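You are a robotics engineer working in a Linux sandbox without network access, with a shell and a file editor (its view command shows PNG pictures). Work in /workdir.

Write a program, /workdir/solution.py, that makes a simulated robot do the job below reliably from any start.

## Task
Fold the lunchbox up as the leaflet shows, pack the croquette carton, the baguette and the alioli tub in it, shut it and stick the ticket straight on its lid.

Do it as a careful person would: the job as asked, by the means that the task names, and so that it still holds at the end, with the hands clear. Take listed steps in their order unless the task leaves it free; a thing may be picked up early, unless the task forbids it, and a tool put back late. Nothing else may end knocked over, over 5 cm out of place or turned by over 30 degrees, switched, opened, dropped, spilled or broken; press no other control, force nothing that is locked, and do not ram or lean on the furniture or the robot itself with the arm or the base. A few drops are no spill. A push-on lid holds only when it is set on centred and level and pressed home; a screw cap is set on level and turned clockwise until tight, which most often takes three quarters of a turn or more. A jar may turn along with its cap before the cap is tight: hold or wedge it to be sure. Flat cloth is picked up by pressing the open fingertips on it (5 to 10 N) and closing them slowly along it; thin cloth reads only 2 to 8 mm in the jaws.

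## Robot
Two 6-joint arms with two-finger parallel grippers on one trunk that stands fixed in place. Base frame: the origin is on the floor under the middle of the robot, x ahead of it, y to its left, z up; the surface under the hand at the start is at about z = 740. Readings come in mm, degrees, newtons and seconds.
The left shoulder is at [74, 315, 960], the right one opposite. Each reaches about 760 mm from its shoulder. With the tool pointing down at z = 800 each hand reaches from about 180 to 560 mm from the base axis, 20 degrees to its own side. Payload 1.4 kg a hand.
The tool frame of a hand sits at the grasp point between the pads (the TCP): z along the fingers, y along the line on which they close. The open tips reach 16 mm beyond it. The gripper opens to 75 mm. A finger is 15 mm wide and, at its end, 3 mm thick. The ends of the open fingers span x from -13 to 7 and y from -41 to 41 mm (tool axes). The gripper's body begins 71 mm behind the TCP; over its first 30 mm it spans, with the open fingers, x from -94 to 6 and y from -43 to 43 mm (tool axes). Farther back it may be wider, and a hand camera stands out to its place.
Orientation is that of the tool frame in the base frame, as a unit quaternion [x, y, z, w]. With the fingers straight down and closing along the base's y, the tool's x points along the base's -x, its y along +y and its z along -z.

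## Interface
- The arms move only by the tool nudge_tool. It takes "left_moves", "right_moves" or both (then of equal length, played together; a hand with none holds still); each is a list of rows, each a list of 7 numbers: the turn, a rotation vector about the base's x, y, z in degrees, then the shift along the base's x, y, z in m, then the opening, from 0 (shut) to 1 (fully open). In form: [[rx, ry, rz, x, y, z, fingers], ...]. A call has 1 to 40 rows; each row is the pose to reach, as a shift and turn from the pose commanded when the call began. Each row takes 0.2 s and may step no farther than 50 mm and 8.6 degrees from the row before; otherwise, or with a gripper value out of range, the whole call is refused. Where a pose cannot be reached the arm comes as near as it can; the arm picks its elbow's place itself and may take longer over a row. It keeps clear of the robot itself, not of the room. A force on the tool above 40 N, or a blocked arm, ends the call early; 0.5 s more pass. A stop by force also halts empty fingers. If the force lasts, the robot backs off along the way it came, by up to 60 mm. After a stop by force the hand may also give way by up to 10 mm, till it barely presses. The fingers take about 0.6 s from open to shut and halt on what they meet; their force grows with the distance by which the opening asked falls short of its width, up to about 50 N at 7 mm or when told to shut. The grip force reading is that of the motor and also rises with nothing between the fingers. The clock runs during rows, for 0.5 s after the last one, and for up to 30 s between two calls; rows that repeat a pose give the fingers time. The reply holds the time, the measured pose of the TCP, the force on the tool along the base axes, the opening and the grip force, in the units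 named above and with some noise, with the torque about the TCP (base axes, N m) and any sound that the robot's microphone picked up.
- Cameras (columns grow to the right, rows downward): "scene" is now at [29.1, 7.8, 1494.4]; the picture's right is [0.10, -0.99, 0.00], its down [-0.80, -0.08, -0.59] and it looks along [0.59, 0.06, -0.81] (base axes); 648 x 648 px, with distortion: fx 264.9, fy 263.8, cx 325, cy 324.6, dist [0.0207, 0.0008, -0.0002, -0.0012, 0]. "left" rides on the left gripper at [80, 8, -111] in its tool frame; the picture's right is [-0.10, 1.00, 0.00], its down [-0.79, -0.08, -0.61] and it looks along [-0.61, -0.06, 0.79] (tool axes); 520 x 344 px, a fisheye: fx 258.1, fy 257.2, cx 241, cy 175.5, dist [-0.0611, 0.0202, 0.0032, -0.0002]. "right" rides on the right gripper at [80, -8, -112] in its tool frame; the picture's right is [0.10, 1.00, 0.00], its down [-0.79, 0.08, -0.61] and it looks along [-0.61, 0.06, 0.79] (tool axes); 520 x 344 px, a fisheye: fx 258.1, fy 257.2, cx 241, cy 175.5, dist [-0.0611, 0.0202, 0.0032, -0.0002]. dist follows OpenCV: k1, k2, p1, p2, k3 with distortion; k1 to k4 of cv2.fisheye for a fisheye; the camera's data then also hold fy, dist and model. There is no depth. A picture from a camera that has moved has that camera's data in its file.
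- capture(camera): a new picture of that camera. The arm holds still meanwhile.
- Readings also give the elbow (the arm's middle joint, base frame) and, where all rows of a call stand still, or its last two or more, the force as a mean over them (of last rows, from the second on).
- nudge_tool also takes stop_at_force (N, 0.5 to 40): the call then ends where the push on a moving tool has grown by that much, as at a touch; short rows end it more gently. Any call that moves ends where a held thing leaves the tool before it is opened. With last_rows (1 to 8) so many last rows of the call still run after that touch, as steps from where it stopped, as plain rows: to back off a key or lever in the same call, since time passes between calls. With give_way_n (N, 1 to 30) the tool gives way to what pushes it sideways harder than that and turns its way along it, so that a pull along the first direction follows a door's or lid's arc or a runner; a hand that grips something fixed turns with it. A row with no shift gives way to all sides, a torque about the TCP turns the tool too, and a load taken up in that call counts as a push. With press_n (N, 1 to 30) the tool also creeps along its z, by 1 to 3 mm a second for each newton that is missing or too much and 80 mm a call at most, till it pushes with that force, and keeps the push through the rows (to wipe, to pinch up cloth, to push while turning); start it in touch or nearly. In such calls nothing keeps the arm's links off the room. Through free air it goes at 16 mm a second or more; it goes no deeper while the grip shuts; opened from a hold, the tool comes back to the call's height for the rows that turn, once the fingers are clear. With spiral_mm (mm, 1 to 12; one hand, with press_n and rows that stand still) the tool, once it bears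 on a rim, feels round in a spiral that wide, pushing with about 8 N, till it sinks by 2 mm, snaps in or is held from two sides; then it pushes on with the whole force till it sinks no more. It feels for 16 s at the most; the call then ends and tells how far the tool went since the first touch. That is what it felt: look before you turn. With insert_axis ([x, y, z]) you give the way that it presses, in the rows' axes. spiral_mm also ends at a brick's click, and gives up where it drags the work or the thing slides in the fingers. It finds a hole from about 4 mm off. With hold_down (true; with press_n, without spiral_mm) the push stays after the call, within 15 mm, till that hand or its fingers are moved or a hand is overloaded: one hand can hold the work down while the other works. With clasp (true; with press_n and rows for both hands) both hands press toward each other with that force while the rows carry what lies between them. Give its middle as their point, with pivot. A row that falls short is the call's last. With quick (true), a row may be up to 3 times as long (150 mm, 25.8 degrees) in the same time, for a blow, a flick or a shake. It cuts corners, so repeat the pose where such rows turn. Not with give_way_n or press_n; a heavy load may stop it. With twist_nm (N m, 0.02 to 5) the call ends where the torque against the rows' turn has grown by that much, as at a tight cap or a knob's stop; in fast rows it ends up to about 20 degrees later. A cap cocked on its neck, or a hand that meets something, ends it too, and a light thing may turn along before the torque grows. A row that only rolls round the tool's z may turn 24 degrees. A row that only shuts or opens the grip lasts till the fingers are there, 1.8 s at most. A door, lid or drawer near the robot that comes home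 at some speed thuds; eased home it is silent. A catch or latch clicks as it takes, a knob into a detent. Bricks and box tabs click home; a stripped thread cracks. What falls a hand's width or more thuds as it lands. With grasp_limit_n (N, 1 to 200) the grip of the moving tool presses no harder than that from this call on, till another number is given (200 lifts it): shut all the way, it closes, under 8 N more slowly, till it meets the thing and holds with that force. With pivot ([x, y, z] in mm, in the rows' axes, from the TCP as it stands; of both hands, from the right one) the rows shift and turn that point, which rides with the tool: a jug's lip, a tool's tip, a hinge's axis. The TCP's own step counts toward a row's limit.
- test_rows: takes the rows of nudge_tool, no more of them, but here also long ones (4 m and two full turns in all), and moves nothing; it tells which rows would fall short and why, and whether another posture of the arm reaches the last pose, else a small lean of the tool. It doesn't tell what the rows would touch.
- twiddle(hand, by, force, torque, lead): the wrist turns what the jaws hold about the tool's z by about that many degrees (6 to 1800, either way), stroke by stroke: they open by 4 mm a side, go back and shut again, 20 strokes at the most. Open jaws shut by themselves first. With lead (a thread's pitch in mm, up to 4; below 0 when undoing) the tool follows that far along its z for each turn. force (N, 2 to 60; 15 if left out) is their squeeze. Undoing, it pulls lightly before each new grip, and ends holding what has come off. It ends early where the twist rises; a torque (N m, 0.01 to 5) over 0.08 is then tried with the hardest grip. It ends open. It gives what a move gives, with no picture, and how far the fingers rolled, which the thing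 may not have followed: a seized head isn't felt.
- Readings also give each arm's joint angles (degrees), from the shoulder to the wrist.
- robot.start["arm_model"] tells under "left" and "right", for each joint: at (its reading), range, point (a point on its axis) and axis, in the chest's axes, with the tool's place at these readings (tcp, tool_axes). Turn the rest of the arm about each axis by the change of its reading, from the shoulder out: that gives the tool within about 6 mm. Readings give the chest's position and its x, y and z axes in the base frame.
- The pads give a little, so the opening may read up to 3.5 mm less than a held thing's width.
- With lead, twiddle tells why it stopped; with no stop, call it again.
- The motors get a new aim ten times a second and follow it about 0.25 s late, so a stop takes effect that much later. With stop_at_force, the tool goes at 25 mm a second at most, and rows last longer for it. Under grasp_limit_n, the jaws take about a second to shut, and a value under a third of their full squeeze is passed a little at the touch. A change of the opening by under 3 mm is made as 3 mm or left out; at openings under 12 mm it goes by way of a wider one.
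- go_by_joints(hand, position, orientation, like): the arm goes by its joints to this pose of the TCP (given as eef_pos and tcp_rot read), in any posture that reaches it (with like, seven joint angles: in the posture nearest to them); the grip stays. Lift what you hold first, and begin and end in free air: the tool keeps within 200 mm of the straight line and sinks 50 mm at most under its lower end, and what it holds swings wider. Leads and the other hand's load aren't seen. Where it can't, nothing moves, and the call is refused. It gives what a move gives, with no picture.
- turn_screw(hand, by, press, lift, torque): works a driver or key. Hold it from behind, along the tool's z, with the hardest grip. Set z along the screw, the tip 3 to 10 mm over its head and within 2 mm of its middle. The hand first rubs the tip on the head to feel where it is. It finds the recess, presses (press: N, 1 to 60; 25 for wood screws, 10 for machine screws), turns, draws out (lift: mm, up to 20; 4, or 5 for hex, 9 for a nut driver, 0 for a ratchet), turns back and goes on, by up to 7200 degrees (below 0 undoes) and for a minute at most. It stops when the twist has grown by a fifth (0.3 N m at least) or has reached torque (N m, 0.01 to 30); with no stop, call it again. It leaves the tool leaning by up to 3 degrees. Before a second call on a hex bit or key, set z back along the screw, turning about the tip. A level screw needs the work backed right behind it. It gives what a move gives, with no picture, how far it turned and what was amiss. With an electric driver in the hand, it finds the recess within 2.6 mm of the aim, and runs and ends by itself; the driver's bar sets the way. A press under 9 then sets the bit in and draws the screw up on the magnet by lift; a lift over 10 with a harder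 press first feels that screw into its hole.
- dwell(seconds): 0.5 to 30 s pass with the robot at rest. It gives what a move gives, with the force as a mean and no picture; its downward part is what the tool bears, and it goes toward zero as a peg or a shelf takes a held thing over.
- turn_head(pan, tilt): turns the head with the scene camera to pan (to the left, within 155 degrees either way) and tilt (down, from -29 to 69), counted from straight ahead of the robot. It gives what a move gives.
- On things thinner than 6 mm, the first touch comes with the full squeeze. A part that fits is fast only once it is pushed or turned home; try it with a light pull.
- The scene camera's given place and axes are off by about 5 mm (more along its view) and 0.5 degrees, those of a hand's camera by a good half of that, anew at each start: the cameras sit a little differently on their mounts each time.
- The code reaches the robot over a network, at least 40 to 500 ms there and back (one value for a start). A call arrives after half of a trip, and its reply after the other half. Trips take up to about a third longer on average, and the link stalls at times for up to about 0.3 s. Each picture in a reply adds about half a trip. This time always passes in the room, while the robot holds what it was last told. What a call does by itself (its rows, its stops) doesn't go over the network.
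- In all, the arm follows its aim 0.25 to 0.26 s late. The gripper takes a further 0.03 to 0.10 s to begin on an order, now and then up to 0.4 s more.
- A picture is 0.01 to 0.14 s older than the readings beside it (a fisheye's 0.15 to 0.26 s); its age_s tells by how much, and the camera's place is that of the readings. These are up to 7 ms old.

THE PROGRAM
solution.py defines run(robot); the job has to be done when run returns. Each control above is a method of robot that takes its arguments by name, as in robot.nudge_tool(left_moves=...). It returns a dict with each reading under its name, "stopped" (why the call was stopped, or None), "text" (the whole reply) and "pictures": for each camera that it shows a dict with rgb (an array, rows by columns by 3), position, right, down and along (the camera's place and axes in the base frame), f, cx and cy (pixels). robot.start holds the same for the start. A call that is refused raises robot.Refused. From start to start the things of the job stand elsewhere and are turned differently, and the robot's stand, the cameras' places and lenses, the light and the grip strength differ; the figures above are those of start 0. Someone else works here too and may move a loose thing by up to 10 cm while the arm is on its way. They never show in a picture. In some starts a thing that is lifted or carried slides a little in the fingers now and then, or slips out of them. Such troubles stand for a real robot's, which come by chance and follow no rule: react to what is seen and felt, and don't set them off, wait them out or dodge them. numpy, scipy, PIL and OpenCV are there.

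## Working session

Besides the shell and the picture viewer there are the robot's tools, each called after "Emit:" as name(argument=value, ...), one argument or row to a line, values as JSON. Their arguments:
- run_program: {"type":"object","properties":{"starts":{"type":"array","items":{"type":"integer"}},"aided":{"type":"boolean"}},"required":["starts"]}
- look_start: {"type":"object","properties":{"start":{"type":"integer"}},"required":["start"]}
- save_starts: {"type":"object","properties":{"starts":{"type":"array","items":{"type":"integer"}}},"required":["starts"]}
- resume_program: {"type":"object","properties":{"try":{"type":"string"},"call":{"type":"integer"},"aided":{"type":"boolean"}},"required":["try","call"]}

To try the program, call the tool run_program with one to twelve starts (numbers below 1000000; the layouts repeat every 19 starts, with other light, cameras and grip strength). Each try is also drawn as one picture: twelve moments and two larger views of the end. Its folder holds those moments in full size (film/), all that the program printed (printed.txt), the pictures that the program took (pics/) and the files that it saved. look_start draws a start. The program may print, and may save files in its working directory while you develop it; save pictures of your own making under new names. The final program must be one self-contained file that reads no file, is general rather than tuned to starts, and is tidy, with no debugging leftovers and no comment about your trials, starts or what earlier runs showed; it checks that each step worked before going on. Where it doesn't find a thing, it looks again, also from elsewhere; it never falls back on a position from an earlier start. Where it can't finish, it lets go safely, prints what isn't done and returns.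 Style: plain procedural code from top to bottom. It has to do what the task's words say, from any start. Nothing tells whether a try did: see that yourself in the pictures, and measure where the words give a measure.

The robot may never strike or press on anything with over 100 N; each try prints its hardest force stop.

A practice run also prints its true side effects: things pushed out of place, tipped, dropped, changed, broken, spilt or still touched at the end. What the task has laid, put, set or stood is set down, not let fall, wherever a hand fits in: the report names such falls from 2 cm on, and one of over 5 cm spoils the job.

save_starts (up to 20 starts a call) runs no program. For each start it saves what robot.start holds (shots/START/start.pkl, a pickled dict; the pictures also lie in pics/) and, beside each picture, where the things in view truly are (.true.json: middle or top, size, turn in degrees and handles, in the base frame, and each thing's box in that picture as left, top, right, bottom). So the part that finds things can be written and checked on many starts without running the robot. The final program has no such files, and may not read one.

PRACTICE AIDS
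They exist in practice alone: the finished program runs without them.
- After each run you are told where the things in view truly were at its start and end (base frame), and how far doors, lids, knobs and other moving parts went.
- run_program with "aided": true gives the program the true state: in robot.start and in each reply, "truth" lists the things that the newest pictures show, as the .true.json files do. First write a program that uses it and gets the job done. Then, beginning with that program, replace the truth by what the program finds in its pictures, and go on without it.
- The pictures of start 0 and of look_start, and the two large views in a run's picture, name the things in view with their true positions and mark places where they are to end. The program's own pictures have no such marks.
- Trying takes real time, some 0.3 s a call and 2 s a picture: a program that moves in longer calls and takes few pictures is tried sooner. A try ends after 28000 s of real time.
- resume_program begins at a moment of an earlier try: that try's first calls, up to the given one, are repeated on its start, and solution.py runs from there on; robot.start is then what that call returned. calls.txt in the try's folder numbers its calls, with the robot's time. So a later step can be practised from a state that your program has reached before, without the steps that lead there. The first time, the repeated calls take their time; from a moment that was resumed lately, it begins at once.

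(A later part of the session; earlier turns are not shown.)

```bash
cd /workdir && cat src/d_tray.py
```

```text
# ---------------------------------------------------------------- folding the tray
# A crease springs back by almost half, so ears are folded right over, and walls are held until the sides lock them.

WALL_SPRING = 0.006


def land(hand, p, R, gap, height=110):
    go(hand, hover(hand, p + height * UP, R, gap), way(p + 12 * UP, R, speed=120))
    settle(hand)
    go(hand, way(p, speed=15))


def anchor(hand, u, v, swing, tilt, press):
    """Holds the lunchbox down with the fingertips."""
    R, place = held(180, swing, tilt), (u, v, 3.7 + 4 * sin(swing))
    go(hand, hover(hand, at(*place) + 100 * UP, R, 10), squeeze=200)
    look()
    go(hand, way(at(*place) + 12 * UP, R, speed=120), way(at(*place), speed=20), way(force=-press * UP, rows=3))
    S["folds"].pop("base", None)
    probe("anchored", hand)


def hold_base(hand):
    if S["anchor"] != hand:
        if S["anchor"] or in_box(goal_pose(OTHER[hand])[0])[1] * SIDE[hand] > -75:
            stand_by(OTHER[hand])
        anchor(hand, 20, SIDE[hand] * 55, 10, -SIDE[hand] * 8, 14)
        S["anchor"] = hand


def stand_by(hand, swing=10):
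    if S["anchor"] == hand:
        S["anchor"] = None
    if goal_pose(hand)[0][2] < TABLE + 100:
        lift(hand)
    go(hand, hover(hand, at(-30, SIDE[hand] * 180, 165), held(180, swing)))


def grip_card(hand):
    go(hand, way(gap=0, rows=5), squeeze=200)
    probe("gripped", hand)
    require(0.9 < gap_of(hand) < 7, "the " + hand + " hand missed the card")


def slide_box(x, leeway=1.0):
    """Slides the lunchbox under a fingertip of each hand until it lies about square, so far ahead."""
    def over(hand, height, force=(0, 0, 0), **options):
        return dict(hover(hand, at(*spots[hand], height), held(180, swing, -SIDE[hand] * 6), 0), force=vec(*force), **options)

    goal = vec(x, 0, 0) + S["station"]
    for _ in range(4):
        if np.all(np.abs(S["box"] - goal) < leeway * vec(10, 16, 5)):
            return
        flat = max(fold("left back ear"), fold("right back ear")) < 30
        u = np.clip(350 - S["box"][0], -5, 150) if flat else -15 if fold("front") < 30 else 10
        swing = 0 if fold("back") < 10 else 14 if fold("back") < 50 else 25
        spots = {hand: (u, SIDE[hand] * (76 if flat else 64)) for hand in HANDS}
        if S["anchor"]:
            lift(S["anchor"])
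        move({hand: [over(hand, 120)] for hand in HANDS}, 200)
        look()
        move({hand: [over(hand, 14, speed=120), over(hand, 3, speed=15), over(hand, 3, -6 * UP, rows=3)] for hand in HANDS})
        S["anchor"] = None
        S["folds"].pop("base", None)
        spots = {hand: in_box(tip_pose(hand)[0])[:2] for hand in HANDS}
        start, pulls = S["box"], {}
        ways = {hand: [] for hand in HANDS}
        for k in (0.25, 0.5, 0.75, 1):
            S["box"] = start + (goal - start) * k
            for hand in HANDS:
                pulls[hand] = 1.8 * unit(over(hand, 3)["p"] - tip_pose(hand)[0])
                ways[hand].append(over(hand, 3, pulls[hand] - 6 * UP, speed=50))
        for _ in range(3):
            move({hand: w + w[-1:] for hand, w in ways.items()})
            for hand in HANDS:
                pulls[hand] = pulls[hand] + np.clip(0.15 * (goal_pose(hand)[0] - tip_pose(hand)[0]), -2, 2) * (1, 1, 0)
                ways[hand] = [over(hand, 3, pulls[hand] - 6 * UP)]
        probe("slid", *HANDS)
        move({hand: [over(hand, 3, -5 * UP, rows=2), over(hand, 18, speed=50), over(hand, 130)] for hand in HANDS})
        look(leeway=120)
    require(np.all(np.abs(S["box"] - goal) < (leeway + 0.5) * vec(10, 16, 5)), "the lunchbox would not slide into place")


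def find_edge(hand, w):
    """Lands beside a flat flap and slides the fingertip along the table against its edge."""
    inward = along(0, -SIDE[hand], 0)
    land(hand, w["p"] - 10 * inward, w["R"], 75)
    push = 7 * inward - 2 * UP
    brace(OTHER[hand], goal_pose(OTHER[hand])[0], -2 * inward - (22 + S[OTHER[hand]]["force"][2]) * UP)
    go(hand, way(force=-3 * UP, rows=2), way(w["p"], force=push, speed=20), way(force=push, rows=2))
    probe("edge", hand)


def get_under_edge(hand, w):
    """Lets the flap that was lifted by its edge spring back, and takes the fingertip down beside it again."""
    outward = along(0, SIDE[hand], 0)
    p = w["p"] + 14 * outward
    go(hand, way(goal_pose(hand)[0] + 12 * UP + 10 * outward), way(p + 50 * UP, w["R"]), way(p + 8 * UP, speed=80), way(p, speed=20))


def fingertip(hand, u, out, height, push=0.0, press=0.0, gap=75, lean=6, swing=0, finger=1, **options):
    """A way for the outer (1) or inner (-1) fingertip, so far out on the hand's own side of the box."""
    s = SIDE[hand]
    R, lever = held(180, swing, -s * lean), finger * s * gap / 2
    return way(at(u, s * out, height) - lever * R[:, 1], R, gap, along(0, -s * push, -press), lever=lever, **options)


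def fold_back_ear(hand):
    def on_ear(angle, radius, push=0.0, below=0.0, speed=35, **options):
        S["folds"][hand + " back ear"] = angle
        off = 3.0 * (angle > 80)
        height = radius * sin(angle) - 2 * off * min(0, cos(angle)) - below
        return fingertip(hand, 88, 99.8 + radius * cos(angle) + off * sin(angle), height, push, speed=speed, **options)

    slide_box(325)
    go(hand, hover(hand, at(0, SIDE[hand] * 190, 150), held(180), 75))
    anchor(OTHER[hand], 85, -SIDE[hand] * 63, 0, SIDE[hand] * 8, 18)
    if fold(hand + " back ear") < 12:
        find_edge(hand, on_ear(0, 54.7))
        go(hand, *[on_ear(angle, 56.7, push, speed=100) for angle, push in ((10, 7), (25, 7), (40, 6.5), (52, 5.5))])
        probe("lifted", hand)
    get_under_edge(hand, on_ear(17, 57, below=14))
    go(hand, *[on_ear(angle, 57, push, 14) for angle, push in ((19, 2), (26, 4), (38, 3.5), (50, 2.5), (65, 1.5), (80, 1))])
    probe("up", hand)
    go(hand, on_ear(100, 42, 0.5, gap=60, lean=12), on_ear(125, 40, 0.5, press=0.5, gap=40, lean=20),
       on_ear(150, 40, 0.5, press=2, gap=30, lean=26), on_ear(175, 40, press=7, gap=25, lean=28))
    probe("flat", hand)
    go(hand, on_ear(140, 40, gap=30, lean=24), way(on_ear(103, 90, gap=40, lean=15)["p"], speed=100))
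    S["folds"][hand + " back ear"] = 92
    lift(OTHER[hand])
    look(hand + " back ear", leeway=120)


def on_back_ear(hand, angle, press=0.0, moment=0.0, **options):
    """A way for the hand that holds its back ear, with the back wall at that angle."""
    S["folds"]["back"] = angle
    p = at(61.5 + 33 * cos(angle) - 30 * sin(angle), SIDE[hand] * 99.3, 1.5 + 33 * sin(angle) + 30 * cos(angle))
    return way(p, held(180, angle - S[hand]["lag"]), None, -press * UP, along(0, -moment, 0), **options)


def grip_back_ear(hand, lag):
    S[hand]["lag"] = lag
    w = on_back_ear(hand, fold("back"), speed=60)
    go(hand, hover(hand, w["p"] - 90 * w["R"][:, 2], w["R"], 45), way(w["p"] - 40 * w["R"][:, 2], w["R"]))
    settle(hand)
    go(hand, w)
    grip_card(hand)


def spring(angle):
    """The moment with which a wall's crease resists while it is first folded that far."""
    return WALL_SPRING * (angle - max(0.36 * angle, 0.55 * (angle - 8)))


def raise_back_wall(hand, top, press=3.0):
    angles = np.linspace(fold("back"), top, 2 + int(abs(top - fold("back")) / 8))[1:]
    go(hand, *[on_back_ear(hand, angle, press, spring(angle), speed=70) for angle in angles])
    S["folds"].pop("base", None)
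    probe("raised", hand)


def leave_back_ear(hand):
    go(hand, way(gap=30, rows=3), way(goal_pose(hand)[0] + along(-20, 0, 45)), hover(hand, at(-35, SIDE[hand] * 150, 170), held(180, 25)))


def crease_back_wall():
    slide_box(325)
    stand_by("left", 25)
    grip_back_ear("right", 4)
    raise_back_wall("right", 58)
    grip_back_ear("left", 36)
    S["box"] = vec(400, 0, 0) + S["station"]
    move({hand: [on_back_ear(hand, 58, 2, 0.1, speed=70)] for hand in HANDS})
    probe("carried", "left")
    leave_back_ear("right")
    raise_back_wall("left", 90)
    go("left", *[on_back_ear("left", angle, 2, WALL_SPRING * (angle - 40), speed=70) for angle in range(82, 37, -11)])
    leave_back_ear("left")
    look("back")


def pinch_front_wall(height):
    """One left fingertip stands by the crease, the other presses on the wall's edge, and the hand tips over the first."""
    def standing(tilt, width, gap=None, **options):
        turn = swing * max(0, tilt - 10) / (top - 10)
        R = held(90, turn, -tilt)
        return way(foot - width / 2 * R[:, 1] + 4 * sin(turn) * UP, R, gap, -19 * UP, lever=width / 2, **options)

    rest = fold("front")
    inset, flat = 7 + 63 * (1 - cos(rest)), rest < 5
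    foot = at(inset - 61.5, 84, 3)
    start, top, swing = (-1.5, 24, 0) if flat else (0.5, 38, 10 if rest < 15 else 24)
    w = standing(start, 75, rows=4)
    land("left", w["p"], w["R"], 75, height)
    go("left", w)
    go("left", standing(start, 70 if rest < 30 else 60, 0, rows=6), squeeze=12 if flat else 8)
    probe("pinched", "left")
    require(gap_of("left") > (50 if rest < 30 else 8), "the fingers missed the front wall's edge")
    width, (p, R) = gap_of("left") + 2, tip_pose("left")
    foot[:2] += 0.7 * (p + width / 2 * R[:, 1] - foot)[:2]
    tilts = [tilt for tilt in (-0.5, 0.5, 1.5, 3, 5, 7.5, *np.arange(11, top, 4.5), top) if flat or tilt >= 5]
    for low, high, squeeze in ((-5, 13, 12 if flat else 8), (13, 25, 8), (25, 90, 6)):
        ways = [standing(tilt, min(gap_of("left") + 2, width - inset * (1 - cos(tilt + rest + 8) / cos(rest + 8)))) for tilt in tilts if low < tilt <= high]
        if ways:
            go("left", *ways, squeeze=squeeze)
            probe("tipped", "left")
    if rest > 30 or rest > 15 and gap_of("left") < 48:
        go("left", standing(top, 12, rows=5), squeeze=12)
        go("left", standing(top + 3, 12, rows=4), squeeze=18)
        probe("over", "left")
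        go("left", standing(30, 40, 40, speed=60), standing(8, 65, 65, speed=60), squeeze=200)
        S["folds"]["front"] = 70
    elif gap_of("left") > (48 if rest > 15 else 54):
        S["folds"]["front"] = 8 if flat else 20 if rest < 15 else 36
    relax("left")
    p = tip_pose("left")[0]
    go("left", way(p + 3 * UP, gap=75, rows=3), way(p + along(-3, 0, 27), held(90, 5, 10), speed=80),
       way(above(p, 45 + 45 * sin(fold("front")))), squeeze=200)


def crease_front_wall():
    """Raises the front wall pinch by pinch, until the closing fingers can fold it right over."""
    slide_box(400, 1.6)
    stand_by("right")
    for count in range(8):
        if fold("front") > 30:
            hold_base("right")
        pinch_front_wall(45 + 45 * sin(fold("front")) if count else 110)
        rest = fold("front")
        look(*["front"] * int(rest > 30))
        if rest < 30:
            S["folds"]["front"] = rest
        if fold("front") > 60:
            return


def fold_front_ear(hand):
    s = SIDE[hand]
    R = held(180 - 80 * s, 10)

    def on_ear(angle, radius, gap, behind=20):
        S["folds"][hand + " front ear"] = max(0, angle)
        wall = -61.5 - 60 * cos(fold("front")) * np.interp(angle, (10, 120), (1, 0.2))
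        p = at(wall + radius * sin(angle) - 8 * cos(angle) - gap / 2, s * (99.8 + radius * cos(angle) + behind), 45)
        return way(p, R, gap, 1.5 * along(cos(angle), -s * sin(angle), 0), speed=45)

    slide_box(368, 1.6)
    hold_base(OTHER[hand])
    p = on_ear(-25, 30, 0)["p"]
    go(hand, hover(hand, p + 70 * UP, R, 0), way(p + 25 * UP, R))
    settle(hand)
    go(hand, way(p, speed=60), on_ear(10, 30, 0), on_ear(35, 30, 22), on_ear(60, 30, 40),
       on_ear(90, 30, 48, 17), on_ear(120, 30, 48, 12), on_ear(140, 38, 44, 6))
    probe("swept", hand)
    p = at(-60, s * 72, 45)
    go(hand, way(p + along(6, 0, 0), gap=26, rows=2), way(p, gap=0, rows=5), squeeze=25)
    probe("clamped", hand)
    S["folds"][hand + " front ear"] = 88
    go(hand, way(p + along(8, 0, 0), gap=38, rows=3), way(p + along(10, s * 10, 35), speed=80),
       way(p + along(10, s * 60, 70), held(180 - 50 * s, 10)), squeeze=200)
    look(hand + " front ear", "front")


def on_side(hand, outer, curl, length, push=0.0, press=0.0, u=0, below=0.0, speed=45, **options):
    """A way for a fingertip so far along the inner wall, which is curled by so much against the outer wall."""
    S["folds"].update({hand + " outer": outer, hand + " top": curl / 2, hand + " inner": curl / 2})
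    lengths, angles = vec(63.1, 6.8, length, 1.5), outer + vec(0, curl / 2, curl, curl - 90)
    return fingertip(hand, u, 103.2 + lengths @ cos(angles), 1.5 + lengths @ sin(angles) - below, push, press, speed=speed, **options)


def crease_side(hand):
    def on_wall(*place, **options):
        return on_side(hand, *place, u=-4, **options)

    slide_box(368, 2)
    hold_base(OTHER[hand])
    go(hand, hover(hand, at(-4, SIDE[hand] * 210, 140), held(180), 75))
    if fold(hand + " outer") + curl_of(hand) < 14:
        find_edge(hand, on_wall(0, 0, 59.2))
        go(hand, *[on_wall(outer, curl, 60, push + S["attempt"]) for outer, curl, push in ((2, 8, 7), (4, 18, 7.5), (6, 30, 7.5), (8, 40, 7), (9, 50, 6), (10, 58, 5))])
        probe("lifted", hand)
        brace(OTHER[hand], at(0, 0, 0))
    get_under_edge(hand, on_wall(0, 17, 61.2, below=15))
    go(hand, *[on_wall(outer, curl, 61.2, push, below=15, lean=lean) for outer, curl, push, lean in (
        (0, 20, 2, 6), (1, 30, 3.5, 8), (5, 42, 3.5, 12), (12, 48, 3.5, 16), (22, 50, 3, 16), (35, 50, 3, 12), (50, 46, 2.5, 6))])
    probe("up", hand)
    go(hand, on_wall(64, 44, 45, 2), on_wall(76, 44, 42, 2))
    probe("up", hand)
    go(hand, on_wall(55, 30, 50, speed=100), on_wall(38, 20, 61, speed=100), way(on_wall(38, 20, 61)["p"] + along(0, SIDE[hand] * 10, 50)))
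    look(hand + " outer", hand + " top")


def hold_walls():
    """The right hand stands the back wall up; the left palm presses the front ear down, and its fingers clamp both left ears."""
    def on_front_ear(angle, press=0.0, height=0.0, **options):
        S["folds"]["front"] = angle
        R, wall = held(180, 51), turned(S["box"][2]) @ rot([0, angle - 90, 0])
        palm, force = R @ (PALM - TIP), wall @ vec(0.2 * press, 0, -press)
        return way(at(-61.5, 99.8, 1.5 + height) + wall @ vec(18, 0, 60) - palm, R, None, force, cross(palm, force) / 1000, **options)

    slide_box(372, 2)
    stand_by("right", 30)
    stand_by("left", 30)
    look("back", "front")
    if fold("back") < 30:
        grip_back_ear("right", fold("back") - 8)
        raise_back_wall("right", 55)
        leave_back_ear("right")
        S["folds"]["back"] = 36
        look("back")
    grip_back_ear("right", 36)
    raise_back_wall("right", 89, 6)
    w = on_front_ear(fold("front"), height=10)
    go("left", hover("left", w["p"] + along(-20, 0, 95), w["R"], 30), way(w["p"] + along(-10, 0, 55), w["R"]))
    look("front")
    rest = fold("front")
    w = on_front_ear(rest, height=10, speed=60)
    settle("left")
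    go("left", w)
    settle("left")
    go("left", on_front_ear(rest, 3, speed=15), *[on_front_ear(angle, 7, speed=12) for angle in np.linspace(rest, 90, 4)], on_front_ear(90, 7, rows=3))
    go("left", dict(on_front_ear(90, 7, rows=5), gap=0), squeeze=200)
    probe("tight", "left")
    require(0.9 < gap_of("left") < 7, "the left hand missed the ears")
    S["box"] = vec(398 + S["station"][0], 0, 0)
    move({"left": [on_front_ear(90, 1, speed=40), on_front_ear(90, 5, rows=3)], "right": [on_back_ear("right", 89, 1, speed=40)]})
    probe("carried", *HANDS)
    leave_back_ear("right")


def astride_side(hand, outer, curl, length, push, press, gap, lean=0, **options):
    swing = np.interp(curl, (140, 165), (42, 48))
    return on_side(hand, outer, curl, length, push, press, 20, gap=gap, lean=lean, swing=swing, finger=-1, **options)


def roll_side(hand):
    """Stands the outer wall up and rolls the inner wall over the ears."""
    look(hand + " outer", hand + " top", hand + " inner")
    outer, curl = fold(hand + " outer"), curl_of(hand)
    w = astride_side(hand, outer, curl, 26, 0, 0, 0, 18)
    p = w["p"] + along(0, SIDE[hand] * 42, 0)
    go(hand, hover(hand, p + 70 * UP, w["R"], 0), way(p, w["R"], speed=100))
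    settle(hand)
    for outer, least, *rest in ((55, 20, 28, 1, 0, 0, 18), (72, 28, 30, 1.5, 0, 0, 14), (88, 40, 32, 2, 1, 20, 8), (90, 65, 33, 1, 2, 45, 3),
                                (90, 90, 34, 0, 3, 60), (90, 115, 35, 0, 4, 54), (90, 140, 36, 0, 4, 38), (90, 150, 44, 0, 3, 36), (90, 158, 52, 0, 3, 32)):
        follow(hand, astride_side(hand, outer, max(curl, least), *rest))
        probe("roll %d" % least, hand)


def latched(hand):
    return fold(hand + " outer") > 74 and curl_of(hand) > 145


def latch_side(hand):
    """Squeezes the rolled side flat, presses it down with the palm until its tabs click home, and tells whether it holds."""
    def pressing(press, gap):
        return way(gap=gap, force=-press * UP, torque=cross(w["R"] @ (PALM - TIP), -press * UP) / 1000, rows=4)

    w, clicks = dict(astride_side(hand, 90, 180, 48, 0, 1, 10, rows=3), gap=0), S["clicks"]
    go(hand, *[astride_side(hand, 90, curl, 50, 0, 2, gap, rows=2) for curl, gap in ((164, 26), (170, 20), (175, 15), (180, 10))], squeeze=200)
    for _ in range(4):
        go(hand, w, way(force=-UP, rows=2))
        probe("squeezed", hand)
        if gap_of(hand) < 11:
            break
        go(hand, pressing(3, gap_of(hand) + 4))
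    flat = 5 < gap_of(hand) < 14
    if flat:
        go(hand, dict(pressing(4, 0), p=w["p"] - 4 * UP), pressing(14, 0), squeeze=8)
    probe("pressed", hand)
    for press in (16, 20, 24):
        if flat and (press == 16 or S["clicks"] == clicks):
            go(hand, pressing(press, 0), pressing(press, 13))
            probe("eased", hand)
            go(hand, dict(pressing(12, 13), rows=1), pressing(12, 0), pressing(press, 0), squeeze=22)
            probe("pressed", hand)
    relax(hand)
    go(hand, way(gap=30, rows=3), way(w["p"] + along(-25, 0, 75)), squeeze=200)
    look(hand + " outer", hand + " inner")
    if not latched(hand):
        return False
    p = at(-12, SIDE[hand] * 97.5, 68)
    go(hand, way(p + 20 * UP, held(180, 22), 0), way(p + 5 * UP))
    settle(hand)
    go(hand, way(p, speed=15), way(force=-12 * UP, rows=2), way(force=-28 * UP, rows=4))
    probe("tip press", hand)
    go(hand, way(rows=3), way(p + along(-15, 0, 40), held(180, 25)))
    look(hand + " outer")
    return latched(hand)


def let_go(hand, gap, *shifts):
    relax(hand)
    p = tip_pose(hand)[0]
    go(hand, way(gap=gap, rows=3), *[way(p + along(*shift), speed=100) for shift in shifts], squeeze=200)


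def hold_right_side():
    p = at(-5, -99.8, 30)
    go("right", hover("right", p + along(-10, 0, 70), held(180, 30), 38), way(p, speed=60), way(gap=0, rows=4), way(force=-6 * UP, rows=2), squeeze=30)


def close_side(hand):
    """Rolls and latches a side, up to three times while the other hand keeps its hold."""
    for _ in range(3):
        roll_side(hand)
        if latch_side(hand):
            final = {hand + " " + name: angle for name, angle in (("outer", 90), ("top", 93), ("inner", 87), ("front ear", 90), ("back ear", 90))}
            S["folds"].update(final, base=0, front=89, back=89)
            S["locked"] += [*final, "base", "front", "back"]
            return
        print("the " + hand + " side sprang open")
        stand_by(hand, 30)


def close_right_side():
    hold_walls()
    close_side("right")


def close_left_side():
    hold_right_side()
    if goal_pose("left")[0][2] < TABLE + 60:
        let_go("left", 30, (-15, 0, 40), (-25, 0, 100))
    stand_by("left", 30)
    close_side("left")
    let_go("right", 38, (-10, 0, 80))
    move({hand: [hover(hand, at(-60, SIDE[hand] * 200, 200), held(180, 20))] for hand in HANDS})
    look()
```

```bash
cd /workdir && cat src/f_lid.py src/b_model.py; cat mk.py dev.py tmp/h.py tmp/lg.py
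```

```text
# ---------------------------------------------------------------- the lid

def lid_lean():
    """How far the lid leans forward from upright."""
    return fold("back") + fold("lid") - 90


def beside_lid(hand, out, forward, gap, **options):
    """A way for a hand that comes from the side, with its front fingertip so far ahead of the lid."""
    height, swing = {"left": (110, 74), "right": (132, 56)}[hand]
    u = 62 - (height - 64.5) * sin(lid_lean()) - forward + gap / 2
    return way(at(u, SIDE[hand] * out, height), held(180 - 90 * SIDE[hand], swing), gap, **options)


def come_beside_lid(hand, w):
    if norm(goal_pose(hand)[0] - w["p"]) > 75:
        go(hand, *travel(hand, w["p"] + 40 * UP, held(180 - 90 * SIDE[hand], 35), w["gap"]), squeeze=200)
    go(hand, w)


def clamp_lid():
    come_beside_lid("left", beside_lid("left", 175, 20, 40))
    look("lid")
    go("left", beside_lid("left", 165, 20, 40))
    settle("left")
    go("left", beside_lid("left", 79, 20, 40, speed=70))
    settle("left")
    grip_card("left")


def leave_lid(hand):
    relax(hand)
    out = abs(in_box(tip_pose(hand)[0])[1])
    go(hand, beside_lid(hand, out, 18, 30, rows=2), beside_lid(hand, out, 64, 75, rows=4))
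    probe("opened", hand)
    go(hand, beside_lid(hand, 110, 64, 75, speed=60), beside_lid(hand, 175, 50, 75, speed=100))


def fold_wing(hand, top=154):
    def on_wing(angle, radius, gap, push):
        S["folds"][hand + " wing"] = angle
        return beside_lid(hand, 91.7 + radius * cos(angle) + 2 * sin(angle), radius * sin(angle) - 2 * cos(angle), gap,
                          force=-push * along(cos(angle), SIDE[hand] * sin(angle), 0), lever=-SIDE[hand] * gap / 2, speed=45)

    come_beside_lid(hand, beside_lid(hand, 175, -22, 0))
    go(hand, beside_lid(hand, 122, -22, 0, speed=80))
    settle(hand)
    for place in ((0, 30, 0, 0.5), (25, 31, 0, 2), (50, 32, 18, 2.5), (75, 33, 44, 2.5), (100, 34, 46, 2.5), (125, 35, 38, 2.5), (top, 36, 36 * sin(top) + 3.5, 1.2)):
        follow(hand, on_wing(*place), braced=True, limit=2.5)
        probe("wing %d" % place[0], hand)
    brace(OTHER[hand], at(0, 0, 0))
    S["folds"][hand + " wing"] = 82
    leave_lid(hand)
    look(hand + " wing")


def on_tuck(knee, angle, radius, gap=0.0, lean=None, push=0.0, press=0.0, moment=0.0, rows=1):
    """A way for the right hand's upper fingertip on the outside of the tuck flap, whose crease is at u = knee."""
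    S["folds"]["tuck"] = angle
    lean = angle if lean is None else lean
    p = at(knee - radius * sin(angle) - gap / 2 * cos(lean), 10, 184.5 + radius * cos(angle) - gap / 2 * sin(lean))
    force = along(-push * cos(angle), 0, -push * sin(angle) - press)
    return way(p, held(270, 42, -lean), gap, force, along(0, -moment, 0), -gap / 2, 60, rows)


def crease_tuck():
    """Folds the tuck flap while the left hand holds the lid, and ends with the flap in the right hand."""
    p, R = tip_pose("left")
    p, normal = in_box(p), R[:, 1] @ turned(S["box"][2])
    knee = p[0] - normal[1:] @ (vec(10, 184.5) - p[1:]) / normal[0]
    rest = min(fold("tuck"), 70)
    w = on_tuck(knee, rest, 17)
    go("right", way(at(45, -190, 215), held(270, 45), 45), way(w["p"] + along(0, -100, 20), w["R"]), way(w["p"], speed=80))
    settle("right")
    grip_card("right")
    brace("left", w["p"], torque=along(0, 0.15, 0))
    go("right", *[on_tuck(knee, angle, 17, moment=0.27) for angle in (15, 40, 62, 80) if angle > rest])
    probe("rolled", "right")
    brace("left", w["p"])
    go("right", on_tuck(knee, 45, 20, 0, 50), on_tuck(knee, 40, 30, 30, 60), on_tuck(knee, 45, 41, 30, 70))
    for angle, push in ((70, 3.5), (95, 6), (115, 6), (135, 6), (150, 6)):
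        follow("right", on_tuck(knee, angle, 41, 30, 76, push), limit=2.5, braced=True)
        probe("push %d" % angle, "right")
    brace("left", w["p"])
    go("right", on_tuck(knee, 125, 41, 30, 76, 2), on_tuck(knee, 95, 41, 36, 76), on_tuck(knee, 85, 24, 40, 77),
       on_tuck(knee, 79, 22, rows=4), on_tuck(knee, 79, 22, press=9, rows=2))
    probe("handle", "right")


def crease_lid_flaps():
    clamp_lid()
    for _ in range(2):
        if fold("right wing") < 68:
            fold_wing("right")
    crease_tuck()
    leave_lid("left")
    for _ in range(2):
        if fold("left wing") < 68:
            fold_wing("left")
    relax("right")
    p = tip_pose("right")[0] - 8 * UP
    go("right", way(p, held(270, 42, -72), 41, rows=4), way(p + along(-55, -30, 0), held(270, 42, -66), speed=80))
    S["folds"]["tuck"] = 85
    look("lid", "tuck", "left wing", "right wing")


def on_knee(lean, press, clear=0.0, speed=50, rows=1):
    """A way for the back of the right hand's lower finger on the crease between lid and tuck flap."""
    S["folds"]["lid"] = lean
    p = at(80 - 121 * sin(lean), 0, 63.5 + 120 * cos(lean) + clear + np.interp(lean, (73, 90), (0, 5)))
    return way(p, held(270, 42, -52), 0, along(-0.44 * press * max(0, 1 - lean / 25), 0, -press), speed=speed, rows=rows)


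def crease_lid():
    start = lid_lean()
    w = on_knee(start, 0, 25, 120)
    go("right", *travel("right", above(at(-30, -40, 0), 245), w["R"], 0, 100), w, on_knee(start, 0, 8))
    settle("right")
    go("right", on_knee(start, 0, speed=20), on_knee(start, 5, rows=2))
    for lean, press in ((12, 5), (25, 4.5), (40, 4), (60, 3), (81, 3.5)):
        if lean > start:
            follow("right", on_knee(lean, press), limit=2, stride=20)
            probe("lid %d" % lean, "right")
    go("right", on_knee(60, 0.5), on_knee(45, 0, 20))
    look("lid")


def astride_knee(lean, tuck, radius=42.0, gap=None, tilt=None):
    """A way for the right hand with one fingertip on the tuck flap and the other on the lid."""
    S["folds"].update(lid=lean, tuck=tuck)
    knee = vec(62 - 120 * sin(lean), -5, 64.5 + 120 * cos(lean))
    on_lid, on_flap = (vec(cos(angle), 0, sin(angle)) for angle in (lean, lean + tuck))
    tip = knee + radius * vec(-sin(lean + tuck), 0, cos(lean + tuck)) + 1.5 * on_flap
    tilt = max(0, lean + tuck / 2 - 90) if tilt is None else tilt
    gap = gap or (1.5 + (knee - tip) @ on_lid) / cos(lean - tilt)
    force = -max(0, lean - 45) / 10 * on_lid - max(0, tuck - 88) / 12 * on_flap
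    return way(at(*tip + gap / 2 * vec(cos(tilt), 0, sin(tilt))), held(270, 18, -tilt), gap, along(*force), speed=50)


def on_lid(lean, press, rows=1):
    """A way for the right hand's back fingertip on the outside of the lid."""
    S["folds"].update(lid=lean, tuck=90)
    p = at(62 - 95 * sin(lean) + 2 * cos(lean) - 33 * cos(20), -5, 64.5 + 95 * cos(lean) + 2 * sin(lean) - 33 * sin(20))
    return way(p, held(270, 15, -20), 66, -press * UP, lever=-33, speed=45, rows=rows)


def shut_lid():
    start = lid_lean()
    w = astride_knee(start, 80, gap=70, tilt=start - 32)
    go("right", *travel("right", w["p"] + along(-15, 0, 50), w["R"], 70, 120), way(w["p"] + along(-8, 0, 25)))
    settle("right")
    go("right", w)
    probe("astride", "right")
    for place in ((start + 2, 100), (max(start + 3, 54), 112), (59, 113), (64, 112, 38), (70, 106, 31)):
        follow("right", astride_knee(*place), limit=2)
        probe("lid %d" % place[0], "right")
    for lean in (73, 81, 89):
        follow("right", on_lid(lean, 3), limit=3)
        probe("lid %d" % lean, "right")
    go("right", on_lid(90, 8), on_lid(90, 8, 3), on_lid(90, 15), on_lid(90, 15, 3))
    probe("pressed", "right")
    go("right", way(rows=3), way(goal_pose("right")[0] + 25 * UP, speed=40), way(at(0, -60, 230), held(250, 35)))
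    look("lid")


# ---------------------------------------------------------------- the lunchbox
# Its frame: u toward the lid, v to the left, z up from the table. A fold is 0 when flat and 90 when done.

def mirrored(half):
    return [(u, -v) for u, v in half[::-1]]


def make_panels():
    """Each panel's parent, a point on its crease, the crease's direction and its outline in the flat blank."""
    panels = {}
    for name, parent, u, half in (
            ("base", "table", 61.5, [(-61.5, 103.2), (61.5, 103.2)]),
            ("front", "base", -61.5, [(-113.5, 0.01), (-116.5, 7.5), (-124, 11), (-124, 99.8), (-61.5, 99.8)]),
            ("back", "base", 61.5, [(61.5, 99.8), (124.5, 99.8)]),
            ("lid", "back", 124.5, [(124.5, 91.7), (244.5, 91.7)]),
            ("tuck", "lid", 244.5, [(244.5, 87.2), (281, 87), (291, 83.5), (298.3, 76), (301, 66)])):
        panels[name] = (parent, vec(u, 0, 1.5), vec(0, np.sign(u - np.mean(half, 0)[0]), 0), half + mirrored(half))
    ear = [(65, 99.8), (65, 152.8), (69, 156.8), (106.6, 156.8), (120.4, 134), (122.5, 99.8)]
    for hand, side in SIDE.items():
        for name, parent, v, outline in (
                ("front ear", "front", 99.8, [(-u, v) for u, v in ear[::-1]]),
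                ("back ear", "back", 99.8, ear),
                ("outer", "base", 103.2, [(-62.5, 103.2), (-62.5, 166.3), (62.5, 166.3), (62.5, 103.2)]),
                ("top", hand + " outer", 166.3, [(-59, 166.3), (-59, 173.1), (59, 173.1), (59, 166.3)]),
                ("inner", hand + " top", 173.1, [(-58.3, 173.1), (-55.8, 234.3), (55.8, 234.3), (58.3, 173.1)]),
                ("wing", "lid", 91.7, [(127, 91.7), (130.6, 105.3), (140.3, 119.6), (156.4, 133), (178.6, 145.7), (219.7, 145.7), (238, 91.7)])):
            panels[hand + " " + name] = (parent, vec(0, side * v, 1.5), vec(side, 0, 0), outline if side > 0 else mirrored(outline))
    return panels


def rim(outline, step):
    """Points along an outline, and the outward direction at each."""
    corners = np.c_[outline, np.zeros(len(outline))]
    sense = np.sign(cross(corners, np.roll(corners, -1, 0))[:, 2].sum())
    points, outward = [], []
    for a, b in zip(corners, np.roll(corners, -1, 0)):
        count = int(round(norm(b - a) / step))
        points += [a + (b - a) * (k + 0.5) / count for k in range(count)]
        outward += [sense * cross(unit(b - a), UP)] * count
    return np.array(points), np.array(outward)


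def make_chart():
    """The number of the panel at each half millimetre of the flat blank."""
    chart = np.full((1280, 1280), 255, np.uint8)
    for number, panel in enumerate(PANELS.values()):
        cv2.fillPoly(chart, [np.int32((np.array(panel[3]) + 320) * 32)], number, shift=4)
    return chart


PANELS = make_panels()
RIMS = [rim(panel[3], 6) for panel in PANELS.values()]
CHART = make_chart()


def panel_frames(box, folds):
    """For each panel the turn and shift that take it from the flat blank to where it is."""
    frames = {"table": (turned(box[2]), vec(box[0], box[1], TABLE))}
    for name, (parent, crease, axis, _) in PANELS.items():
        (R0, t0), R = frames[parent], rot(axis * folds.get(name, 0.0))
        frames[name] = (R0 @ R, t0 + R0 @ (crease - R @ crease))
    return list(frames.values())[1:]


def box_rims(frames):
    return np.concatenate([(points + 1.5 * UP) @ R.T + t for (points, _), (R, t) in zip(RIMS, frames)])


def first_hit(frames, eye, directions):
    """How far each ray from the eye goes before it meets a panel, and that panel's number."""
    depth, panel = np.full(len(directions), np.inf), np.full(len(directions), -1)
    for number, (R, t) in enumerate(frames):
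        origin, d = (eye - t) @ R, directions @ R
        reach = (1.5 - origin[2]) / (d[:, 2] + 1e-12)
        cell = np.clip((origin[:2] + reach[:, None] * d[:, :2] + 320) * 2 + 0.5, 0, 1279).astype(int)
        hit = (CHART[cell[:, 1], cell[:, 0]] == number) & (reach > 0) & (reach < depth)
        depth[hit], panel[hit] = reach[hit], number
    return depth, panel


def along(*direction):
    return turned(S["box"][2]) @ vec(*direction)


def at(u, v, z):
    return above(S["box"], 0) + along(u, v, z)


def in_box(p):
    return (p - at(0, 0, 0)) @ turned(S["box"][2])


def held(camera, swing=0.0, tilt=0.0):
    return attitude(S["box"][2] + camera, swing, tilt)


def fold(name):
    return S["folds"].get(name, 0.0)


def curl_of(hand):
    return fold(hand + " top") + fold(hand + " inner")


# ---------------------------------------------------------------- the other things
# Each is kept as its middle's x and y and the heading of its length.

SIZES = {"baguette": vec(129, 41, 31), "croquette carton": vec(110, 52, 32), "alioli tub": vec(56, 56, 43),
         "ticket": vec(80, 60, 75), "feeder": vec(118, 120, 75)}


def distance_to(name, points):
    place, size = S["things"][name], SIZES[name]
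    local = (points - above(place, size[2] / 2)) @ turned(place[2])
    return norm(np.maximum(np.abs(local) - size / 2, 0)).min()
import sys,glob,base64,pickle,argparse,re
p=argparse.ArgumentParser(); p.add_argument('--first',type=int,default=0); p.add_argument('--last',type=int,default=99); p.add_argument('--run'); p.add_argument('--cheat',default=''); p.add_argument('--trouble',type=int,default=99); p.add_argument('--final',action='store_true')
p.add_argument('--extra'); p.add_argument('--cached',action='store_true'); a=p.parse_args(); state=''; cals={}
if a.cached:
    import os,numpy as np
    if os.path.exists('data/calcache.pkl'): cals=pickle.load(open('data/calcache.pkl','rb'))
    for f in glob.glob('runs/*/ckpt_3.pkl'):
        c=pickle.load(open(f,'rb'))
        if 'left' not in c or 'calibrated' not in c['left']: continue
        k=c.get('key') or str(np.array(c['left']['at']).round(1).tolist())+str(round(next(v for v in pickle.load(open(f.replace('ckpt_3','data'),'rb'))['views'] if v['camera']=='left')['pic']['f'],1))
        cals[k]=[c[h]['calibration'].round(3).tolist() for h in ('left','right')]
    pickle.dump(cals,open('data/calcache.pkl','wb'))
s=''.join(open(f).read() for f in sorted(glob.glob('src/*.py')))
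if a.final: s=''.join(l for l in s.splitlines(True) if not l.lstrip().startswith('probe('))
else:
    if a.first:
        b=open('runs/%s/ckpt_%d.pkl'%(a.run,a.first),'rb').read(); state=base64.b64encode(b).decode(); print('resume',a.run,'call',pickle.loads(b)['calls'])
    s+=f'\nCALS={cals}\nFIRST,LAST,MAXTROUBLE,CHEAT,STATE={a.first},{a.last},{a.trouble},{a.cheat.split(",")},"{state}"\n'+open('dev.py').read()
s+=open(a.extra).read() if a.extra else ''
compile(s,'s','exec'); open('solution.py','w').write(s)


# ================================================================ DEV
import pickle, base64, time, traceback, copy
np.set_printoptions(precision=1, suppress=True, linewidth=220)
A=np.array
SHORT={'right front ear':'right front ear','left front ear':'left front ear','right back ear':'right back ear','left back ear':'left back ear','front wall':'front','back wall':'back','right outer wall':'right outer','left outer wall':'left outer','right wall top':'right top','left wall top':'left top','right inner wall':'right inner','left inner wall':'left inner','lid':'lid','tuck flap':'tuck','right lid wing':'right wing','left lid wing':'left wing'}
PIV={'lunchbox front wall':(-61.5,0),'lunchbox back wall':(61.5,0),'lunchbox left outer wall':(0,103.2),'lunchbox right outer wall':(0,-103.2)}
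D=dict(views=[],events=[]); LOG=[]
def log(*a):
    LOG.append(' '.join(map(str,a)))
def brief(a): return ' '.join(f"{''.join(w[0] for w in k.split()).upper() if ' ' in k else k}={v:.0f}" for k,v in sorted(a.items()) if abs(v)>1.5 and not (abs(v-90)<2.5 and ('ear' in k or S['folds'].get('left inner',0)>80 and k not in('lid','tuck') and 'wing' not in k)))
def true_box(T):
    if 'lunchbox' not in T: return None
    b=T['lunchbox']; yaw=wrapped(b['yaw']+90,180)
    k=cos(b['tilt']); P=A([(0,0)]+[PIV[n] for n in PIV if n in T],float); P[:,0]=61.5+(P[:,0]-61.5)*k
    Q=A([b['centre'][:2]]+[T[n]['pivot'][:2] for n in PIV if n in T],float)
    p,q=P-P.mean(0),Q-Q.mean(0); z=((p[:,0]-1j*p[:,1])*(q[:,0]+1j*q[:,1])).sum()+3000*np.exp(1j*np.radians(yaw))
    yaw=np.degrees(np.angle(z)); return np.r_[Q.mean(0)-turned(yaw)[:2,:2]@P.mean(0),yaw]
def gauged(x):
    a,b=S.get('gauge',(np.zeros(3),np.zeros(3)))
    return np.r_[b[:2]+turned(b[2]-a[2])[:2,:2]@(x[:2]-a[:2]),x[2]+b[2]-a[2]]
def true_state(T):
    f={SHORT[t['name'][9:]]:t['now'] for t in T.values() if 'now' in t}; x=true_box(T); things={}; more={}
    if x is not None: f['base']=float(T['lunchbox']['tilt']); x=gauged(x)
    for n in SIZES:
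        if n in T: things[n]=gauged(vec(*T[n]['centre'][:2],T[n]['yaw']+90*(n=='ticket'))); more[n]=(T[n]['centre'][2]-740,T[n]['tilt'])
    return dict(box=x,folds=f,things=things,more=more)
def probe(tag,*args):
    out=['  %-9s #%d t%.0f'%(tag,S['calls'],S['last']['time'])]
    for h in args:
        if isinstance(h,str) and h in HANDS:
            p,R=tip_pose(h); g,Rg=goal_pose(h); B=turned(S['box'][2])
            out+=[h[0],in_box(p).round().astype(int),'e',(p-g)@B,'r%.0f'%norm(rotvec(R@Rg.T)),'F',(A(S['last'][h+'_contact_force'])@B).round().astype(int),'g',gap_of(h)]
        else: out.append(h)
    if tag=='share': S['share']=args[0]; return
    if tag=='match' and S.get('inside'): S.setdefault('scores',[]).append(args[0]+args[2]); return
    if S['last'].get('truth') and 'gauge' in S and tag!='match':
        if tag.endswith('!'):
            e=dict(kind='probe',args=(tag,),before=state(),first=len(D['views']),step=S.get('step')); [snap(c) for c in ('scene',)+HANDS]; e.update(last=len(D['views']),truth=true_state(S['T']),after=e['before']); D['events'].append(e)
        t=true_state({**{t['name']:t for t in S['last']['truth']},**S['T']}); out+=['|','' if t['box'] is None else t['box']-S['box'],brief(t['folds'])]
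    log(*out)
class Counting:
    def __init__(s,r): s.r=r; s.start=r.start; s.Refused=r.Refused
    def __getattr__(s,n):
        f=getattr(s.r,n)
        def g(**k):
            S['calls']+=1; r=f(**k)
            if n=='capture': S['T'].update({t['name']:t for t in r.get('truth') or []})
            else:
                S['T']={}
                for l in r['text'].split('\n'):
                    if l.startswith(('heard','stopped')) or 'out of reach' in l: log('    >> #%d'%S['calls'],l[:300 if 'limit' in l else 90],*([r[h+'_contact_force'] for h in HANDS] if 'limit' in l else []))
            return r
        return g
_snap=snap
def snap(camera):
    v=_snap(camera)
    pic={k:v[k] for k in ('position','right','down','along','f','fy','cx','cy','dist','model')}; pic['rgb']=cv2.imencode('.png',v['rgb'],[cv2.IMWRITE_PNG_COMPRESSION,1])[1]
    D['views'].append(dict(camera=camera,pic=pic,q={h:S[h]['q'] for h in HANDS},gaps={h:gap_of(h) for h in HANDS},call=S['calls']))
    return v
def state(): return copy.deepcopy({k:v for k,v in S.items() if k not in('robot','last','T')})
def recorded(kind,real,cheat):
    def f(*args,**kw):
        if S.get('inside'): return real(*args,**kw)
        e=dict(kind=kind,args=args,before=state(),first=len(D['views']),step=S.get('step')); D['events'].append(e); S['inside']=1; t0=time.process_time(); r=None
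        try:
            if kind in CHEAT or real is None:
                take(S['robot'].dwell(seconds=0.5))
                for c in ('scene',)+HANDS: snap(c)
                return cheat(true_state(S['T']),*args)
            r=real(*args,**kw); return r
        finally:
            S['inside']=0; t=true_state(S['T']); e.update(last=len(D['views']),truth=t,after=state())
            if kind in('look','survey'):
                log(' ',kind,'e%d #%d'%(len(D['events'])-1,S['calls']),S['box'],'moved',S['box']-e['before']['box'],'q%.2f'%S.get('share',0),brief(S['folds']),*(['| ERR',S['box']-t['box'],' '.join('%s%+.0f'%(k,fold(k)-v) for k,v in t['folds'].items() if abs(fold(k)-v)>3)] if kind not in CHEAT and t['box'] is not None else []),'%.1fs'%(time.process_time()-t0))
            else:
                log(' ',kind,'e%d #%d'%(len(D['events'])-1,S['calls']),*S.pop('scores',[]),'' if r is None else A(r),*['%s%s'%(n[:3],p.round().astype(int))+('' if n not in t['things'] else ' err%s z%.0f t%.0f'%(np.r_[(p-t['things'][n])[:2],wrapped(p[2]-t['things'][n][2],180)*(n!='alioli tub')],*t['more'][n])) for n,p in S['things'].items() if n in args])
            if kind=='look' and S['packed']: log('     in box',*['%s%s y%.0f z%.0f t%.0f'%(n[:3],in_box(above(p,0))[:2].round(),wrapped(p[2]-S['box'][2]-90*(n!='ticket'),180),*t['more'][n]) for n,p in t['things'].items() if norm(in_box(above(p,0)))<130])
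    return f
def cheat_look(t,*a):
    if t['box'] is not None: S['box']=t['box']
    S['folds'].update(t['folds'])
def cheat_things(t,*a):
    S['things'].update(t['things']); p=S['things']['ticket']; S['things']['feeder']=p+43*vec(cos(p[2]),sin(p[2]),0)
look=recorded('look',globals().get('look'),cheat_look); survey=recorded('survey',globals().get('survey'),cheat_look)
find_things=recorded('things',find_things,cheat_things); spot=recorded('spot',spot,cheat_things)
ticket_in_hand=recorded('inhand',ticket_in_hand,None)
_scene=calibrate_scene
def calibrate_scene():
    _scene(); t=true_box(S['T'])
    if t is not None: S['gauge']=(t,S['box'])
    log('  scene',S['box'],t,S['scene']['calibration'])
STEPS[0]=(STEPS[0][0],calibrate_scene,*STEPS[0][2:])
_setup=setup
def setup(robot):
    if STATE: S.update(pickle.loads(base64.b64decode(STATE))); S.update(robot=Counting(robot),last=robot.start,T={}); [S[h].setdefault('load',None) for h in HANDS]; S.setdefault('seen',(S['box'],dict(S['folds'])))
    else:
        _setup(Counting(robot)); S.update(calls=0,T={},key=str(A(S['left']['at']).round(1).tolist())+str(round(robot.start['pictures']['left']['f'],1)))
        for h,c in zip(HANDS,CALS.get(S['key'],())): S[h].update(calibration=A(c),calibrated=True)
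_perform=perform; _print=print
def print(*a):
    log('!!',*a); _print('#%d'%S['calls'],*a); S['troubles']=S.get('troubles',0)+1
    if S['troubles']>MAXTROUBLE: raise SystemError('enough')
def perform(*step):
    i=[s[0] for s in STEPS].index(step[0])
    if i<FIRST: return True
    S['step']=i; S['troubles']=0; pickle.dump(state(),open('ckpt_%d.pkl'%i,'wb'))
    if i>LAST: raise SystemError('last step')
    log('=====',i,step[0],'#%d'%S['calls'],'t%.0f'%S['last']['time']); return _perform(*step)
_run=run
def run(robot):
    try: _run(robot)
    except SystemError as e: _print('END',e,S['step'])
    except Exception: log(traceback.format_exc()); _print(traceback.format_exc()[-400:])
    finally:
        open('log.txt','w').write('\n'.join(LOG)+'\n'); pickle.dump(D,open('data.pkl','wb'))
import glob,pickle,copy,sys,time
_s=''.join(open(f).read() for f in sorted(glob.glob('/workdir/src/*.py')))
exec(compile(_s,'src','exec'))
def probe(*a): pass
np.set_printoptions(precision=1,suppress=True,linewidth=200)
def load(r): return pickle.load(open('/workdir/data/r/%s.pkl'%r,'rb'))
class Fake:
    class Refused(Exception): pass
    def __init__(s,vs): s.vs=vs
    def capture(s,camera):
        v=next(v for v in s.vs if v['camera']==camera); p=dict(v['pic']); p['rgb']=cv2.imdecode(p['rgb'],1); return dict(pictures={camera:p})
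def enter(D,i):
    e=D['events'][i]; S.clear(); S.update(copy.deepcopy(e['before'])); vs=D['views'][e['first']:e['last']]
    S['robot']=Fake(vs); S['last']={h+'_finger_gap':vs[0]['gaps'][h] for h in HANDS}
    for h in HANDS: S[h]['q']=vs[0]['q'][h]
    return e
def crop(v,im,centre,size=400):
    if v['camera']=='scene':
        c=project(v,centre[None])[0].round().astype(int); return cv2.getRectSubPix(im,(480,344),tuple(map(float,c*2)))
    return cv2.resize(im,None,fx=.5,fy=.5,interpolation=cv2.INTER_AREA)[::-1,::-1]
def overlay(v,box,folds,draw=True):
    im=cv2.resize(v['rgb'],None,fx=2,fy=2,interpolation=cv2.INTER_CUBIC)
    if draw:
        cs,_=cv2.findContours(cv2.resize(v['hidden'],None,fx=2,fy=2),cv2.RETR_LIST,cv2.CHAIN_APPROX_NONE); cv2.drawContours(im,cs,-1,(0,120,255),1)
        fr=panel_frames(box,folds); P=box_rims(fr); d=first_hit(fr,v['pose'][0],P-v['pose'][0])[0]
        ok=((1-d)*norm(P-v['pose'][0])<4)&((P-v['pose'][0])@v['pose'][1][:,2]>10)
        for p in project(v,P[ok]): cv2.circle(im,tuple((p*2+.5).round().astype(int).tolist()),1 if v['camera']=='scene' else 2,(0,255,0),-1)
    return crop(v,im,above(box,0)+vec(40,0,0))
def sheet(rows,name='/workdir/tmp/a.png'): cv2.imwrite(name,np.vstack([np.hstack(r) for r in rows])[:,:,::-1])
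Fake.dwell=lambda s,**k:None
def take(r): pass
import json
def enter_start(n):
    st=pickle.load(open('/workdir/shots/%d/start.pkl'%n,'rb'))
    class R:
        start=st
        def capture(s,camera): return dict(pictures={camera:st['pictures'][camera]})
    S.clear(); setup(R()); d={}
    for f in glob.glob('/workdir/shots/%d/pics/*.true.json'%n):
        T=json.load(open(f)); d.update({t['name']:t for t in (T if isinstance(T,list) else T['things'])})
    return d
def plan_rgb(v,low,high,h,step):
    return np.dstack([plan_view(dict(v,c=v['rgb'][:,:,k].astype(float)),'c',low,high,h,step)[0] for k in range(3)]).astype(np.uint8)[::-1,::-1].copy()
# usage: lg.py RUNGLOB steps(comma) [maxlines] [regex]
import sys,re,glob
steps=[int(s) for s in sys.argv[2].split(',')] if sys.argv[2]!='-' else range(99); mx=int(sys.argv[3]) if len(sys.argv)>3 else 40; rx=sys.argv[4] if len(sys.argv)>4 else ''
for f in sorted(glob.glob('runs/%s/log.txt'%sys.argv[1])):
    print('##',f.split('/')[1]); step=-1; old={}; n=0
    for l in open(f):
        l=l.rstrip()
        if l.startswith('====='): step=int(l.split()[1]); n=0; 
        if rx and not re.search(rx,l) and not l.startswith('!!'): continue
        if step not in steps: continue
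        new={k:int(v) for k,v in re.findall(r'(\w+)=(-?\d+)',l)}
        l=re.sub(r' ?\w+=-?\d+','',l); ch=[]
        for k,v in new.items():
            if abs(old.get(k,999)-v)>2: ch.append('%s%d'%(k,v)); old[k]=v
        if new:
            for k in list(old):
                if k not in new: ch.append(k+'.'); del old[k]
        l=re.sub(r' \d+\.\ds$','',l); l=re.sub(r'(#\d+) t\d+',r'\1',l)
        l=re.sub(r'\[([-\d. ]+)\]',lambda m:'['+','.join('%d'%round(float(x)) for x in m.group(1).split())+']',l)
        l=l.replace('moved [0,0,0]','').replace('| [0,0,0]','|').replace(' e [','e[').replace(' F [','F[')
        n+=1
        if n<=mx: print(re.sub(' +',' ',l).strip(),*ch)
```

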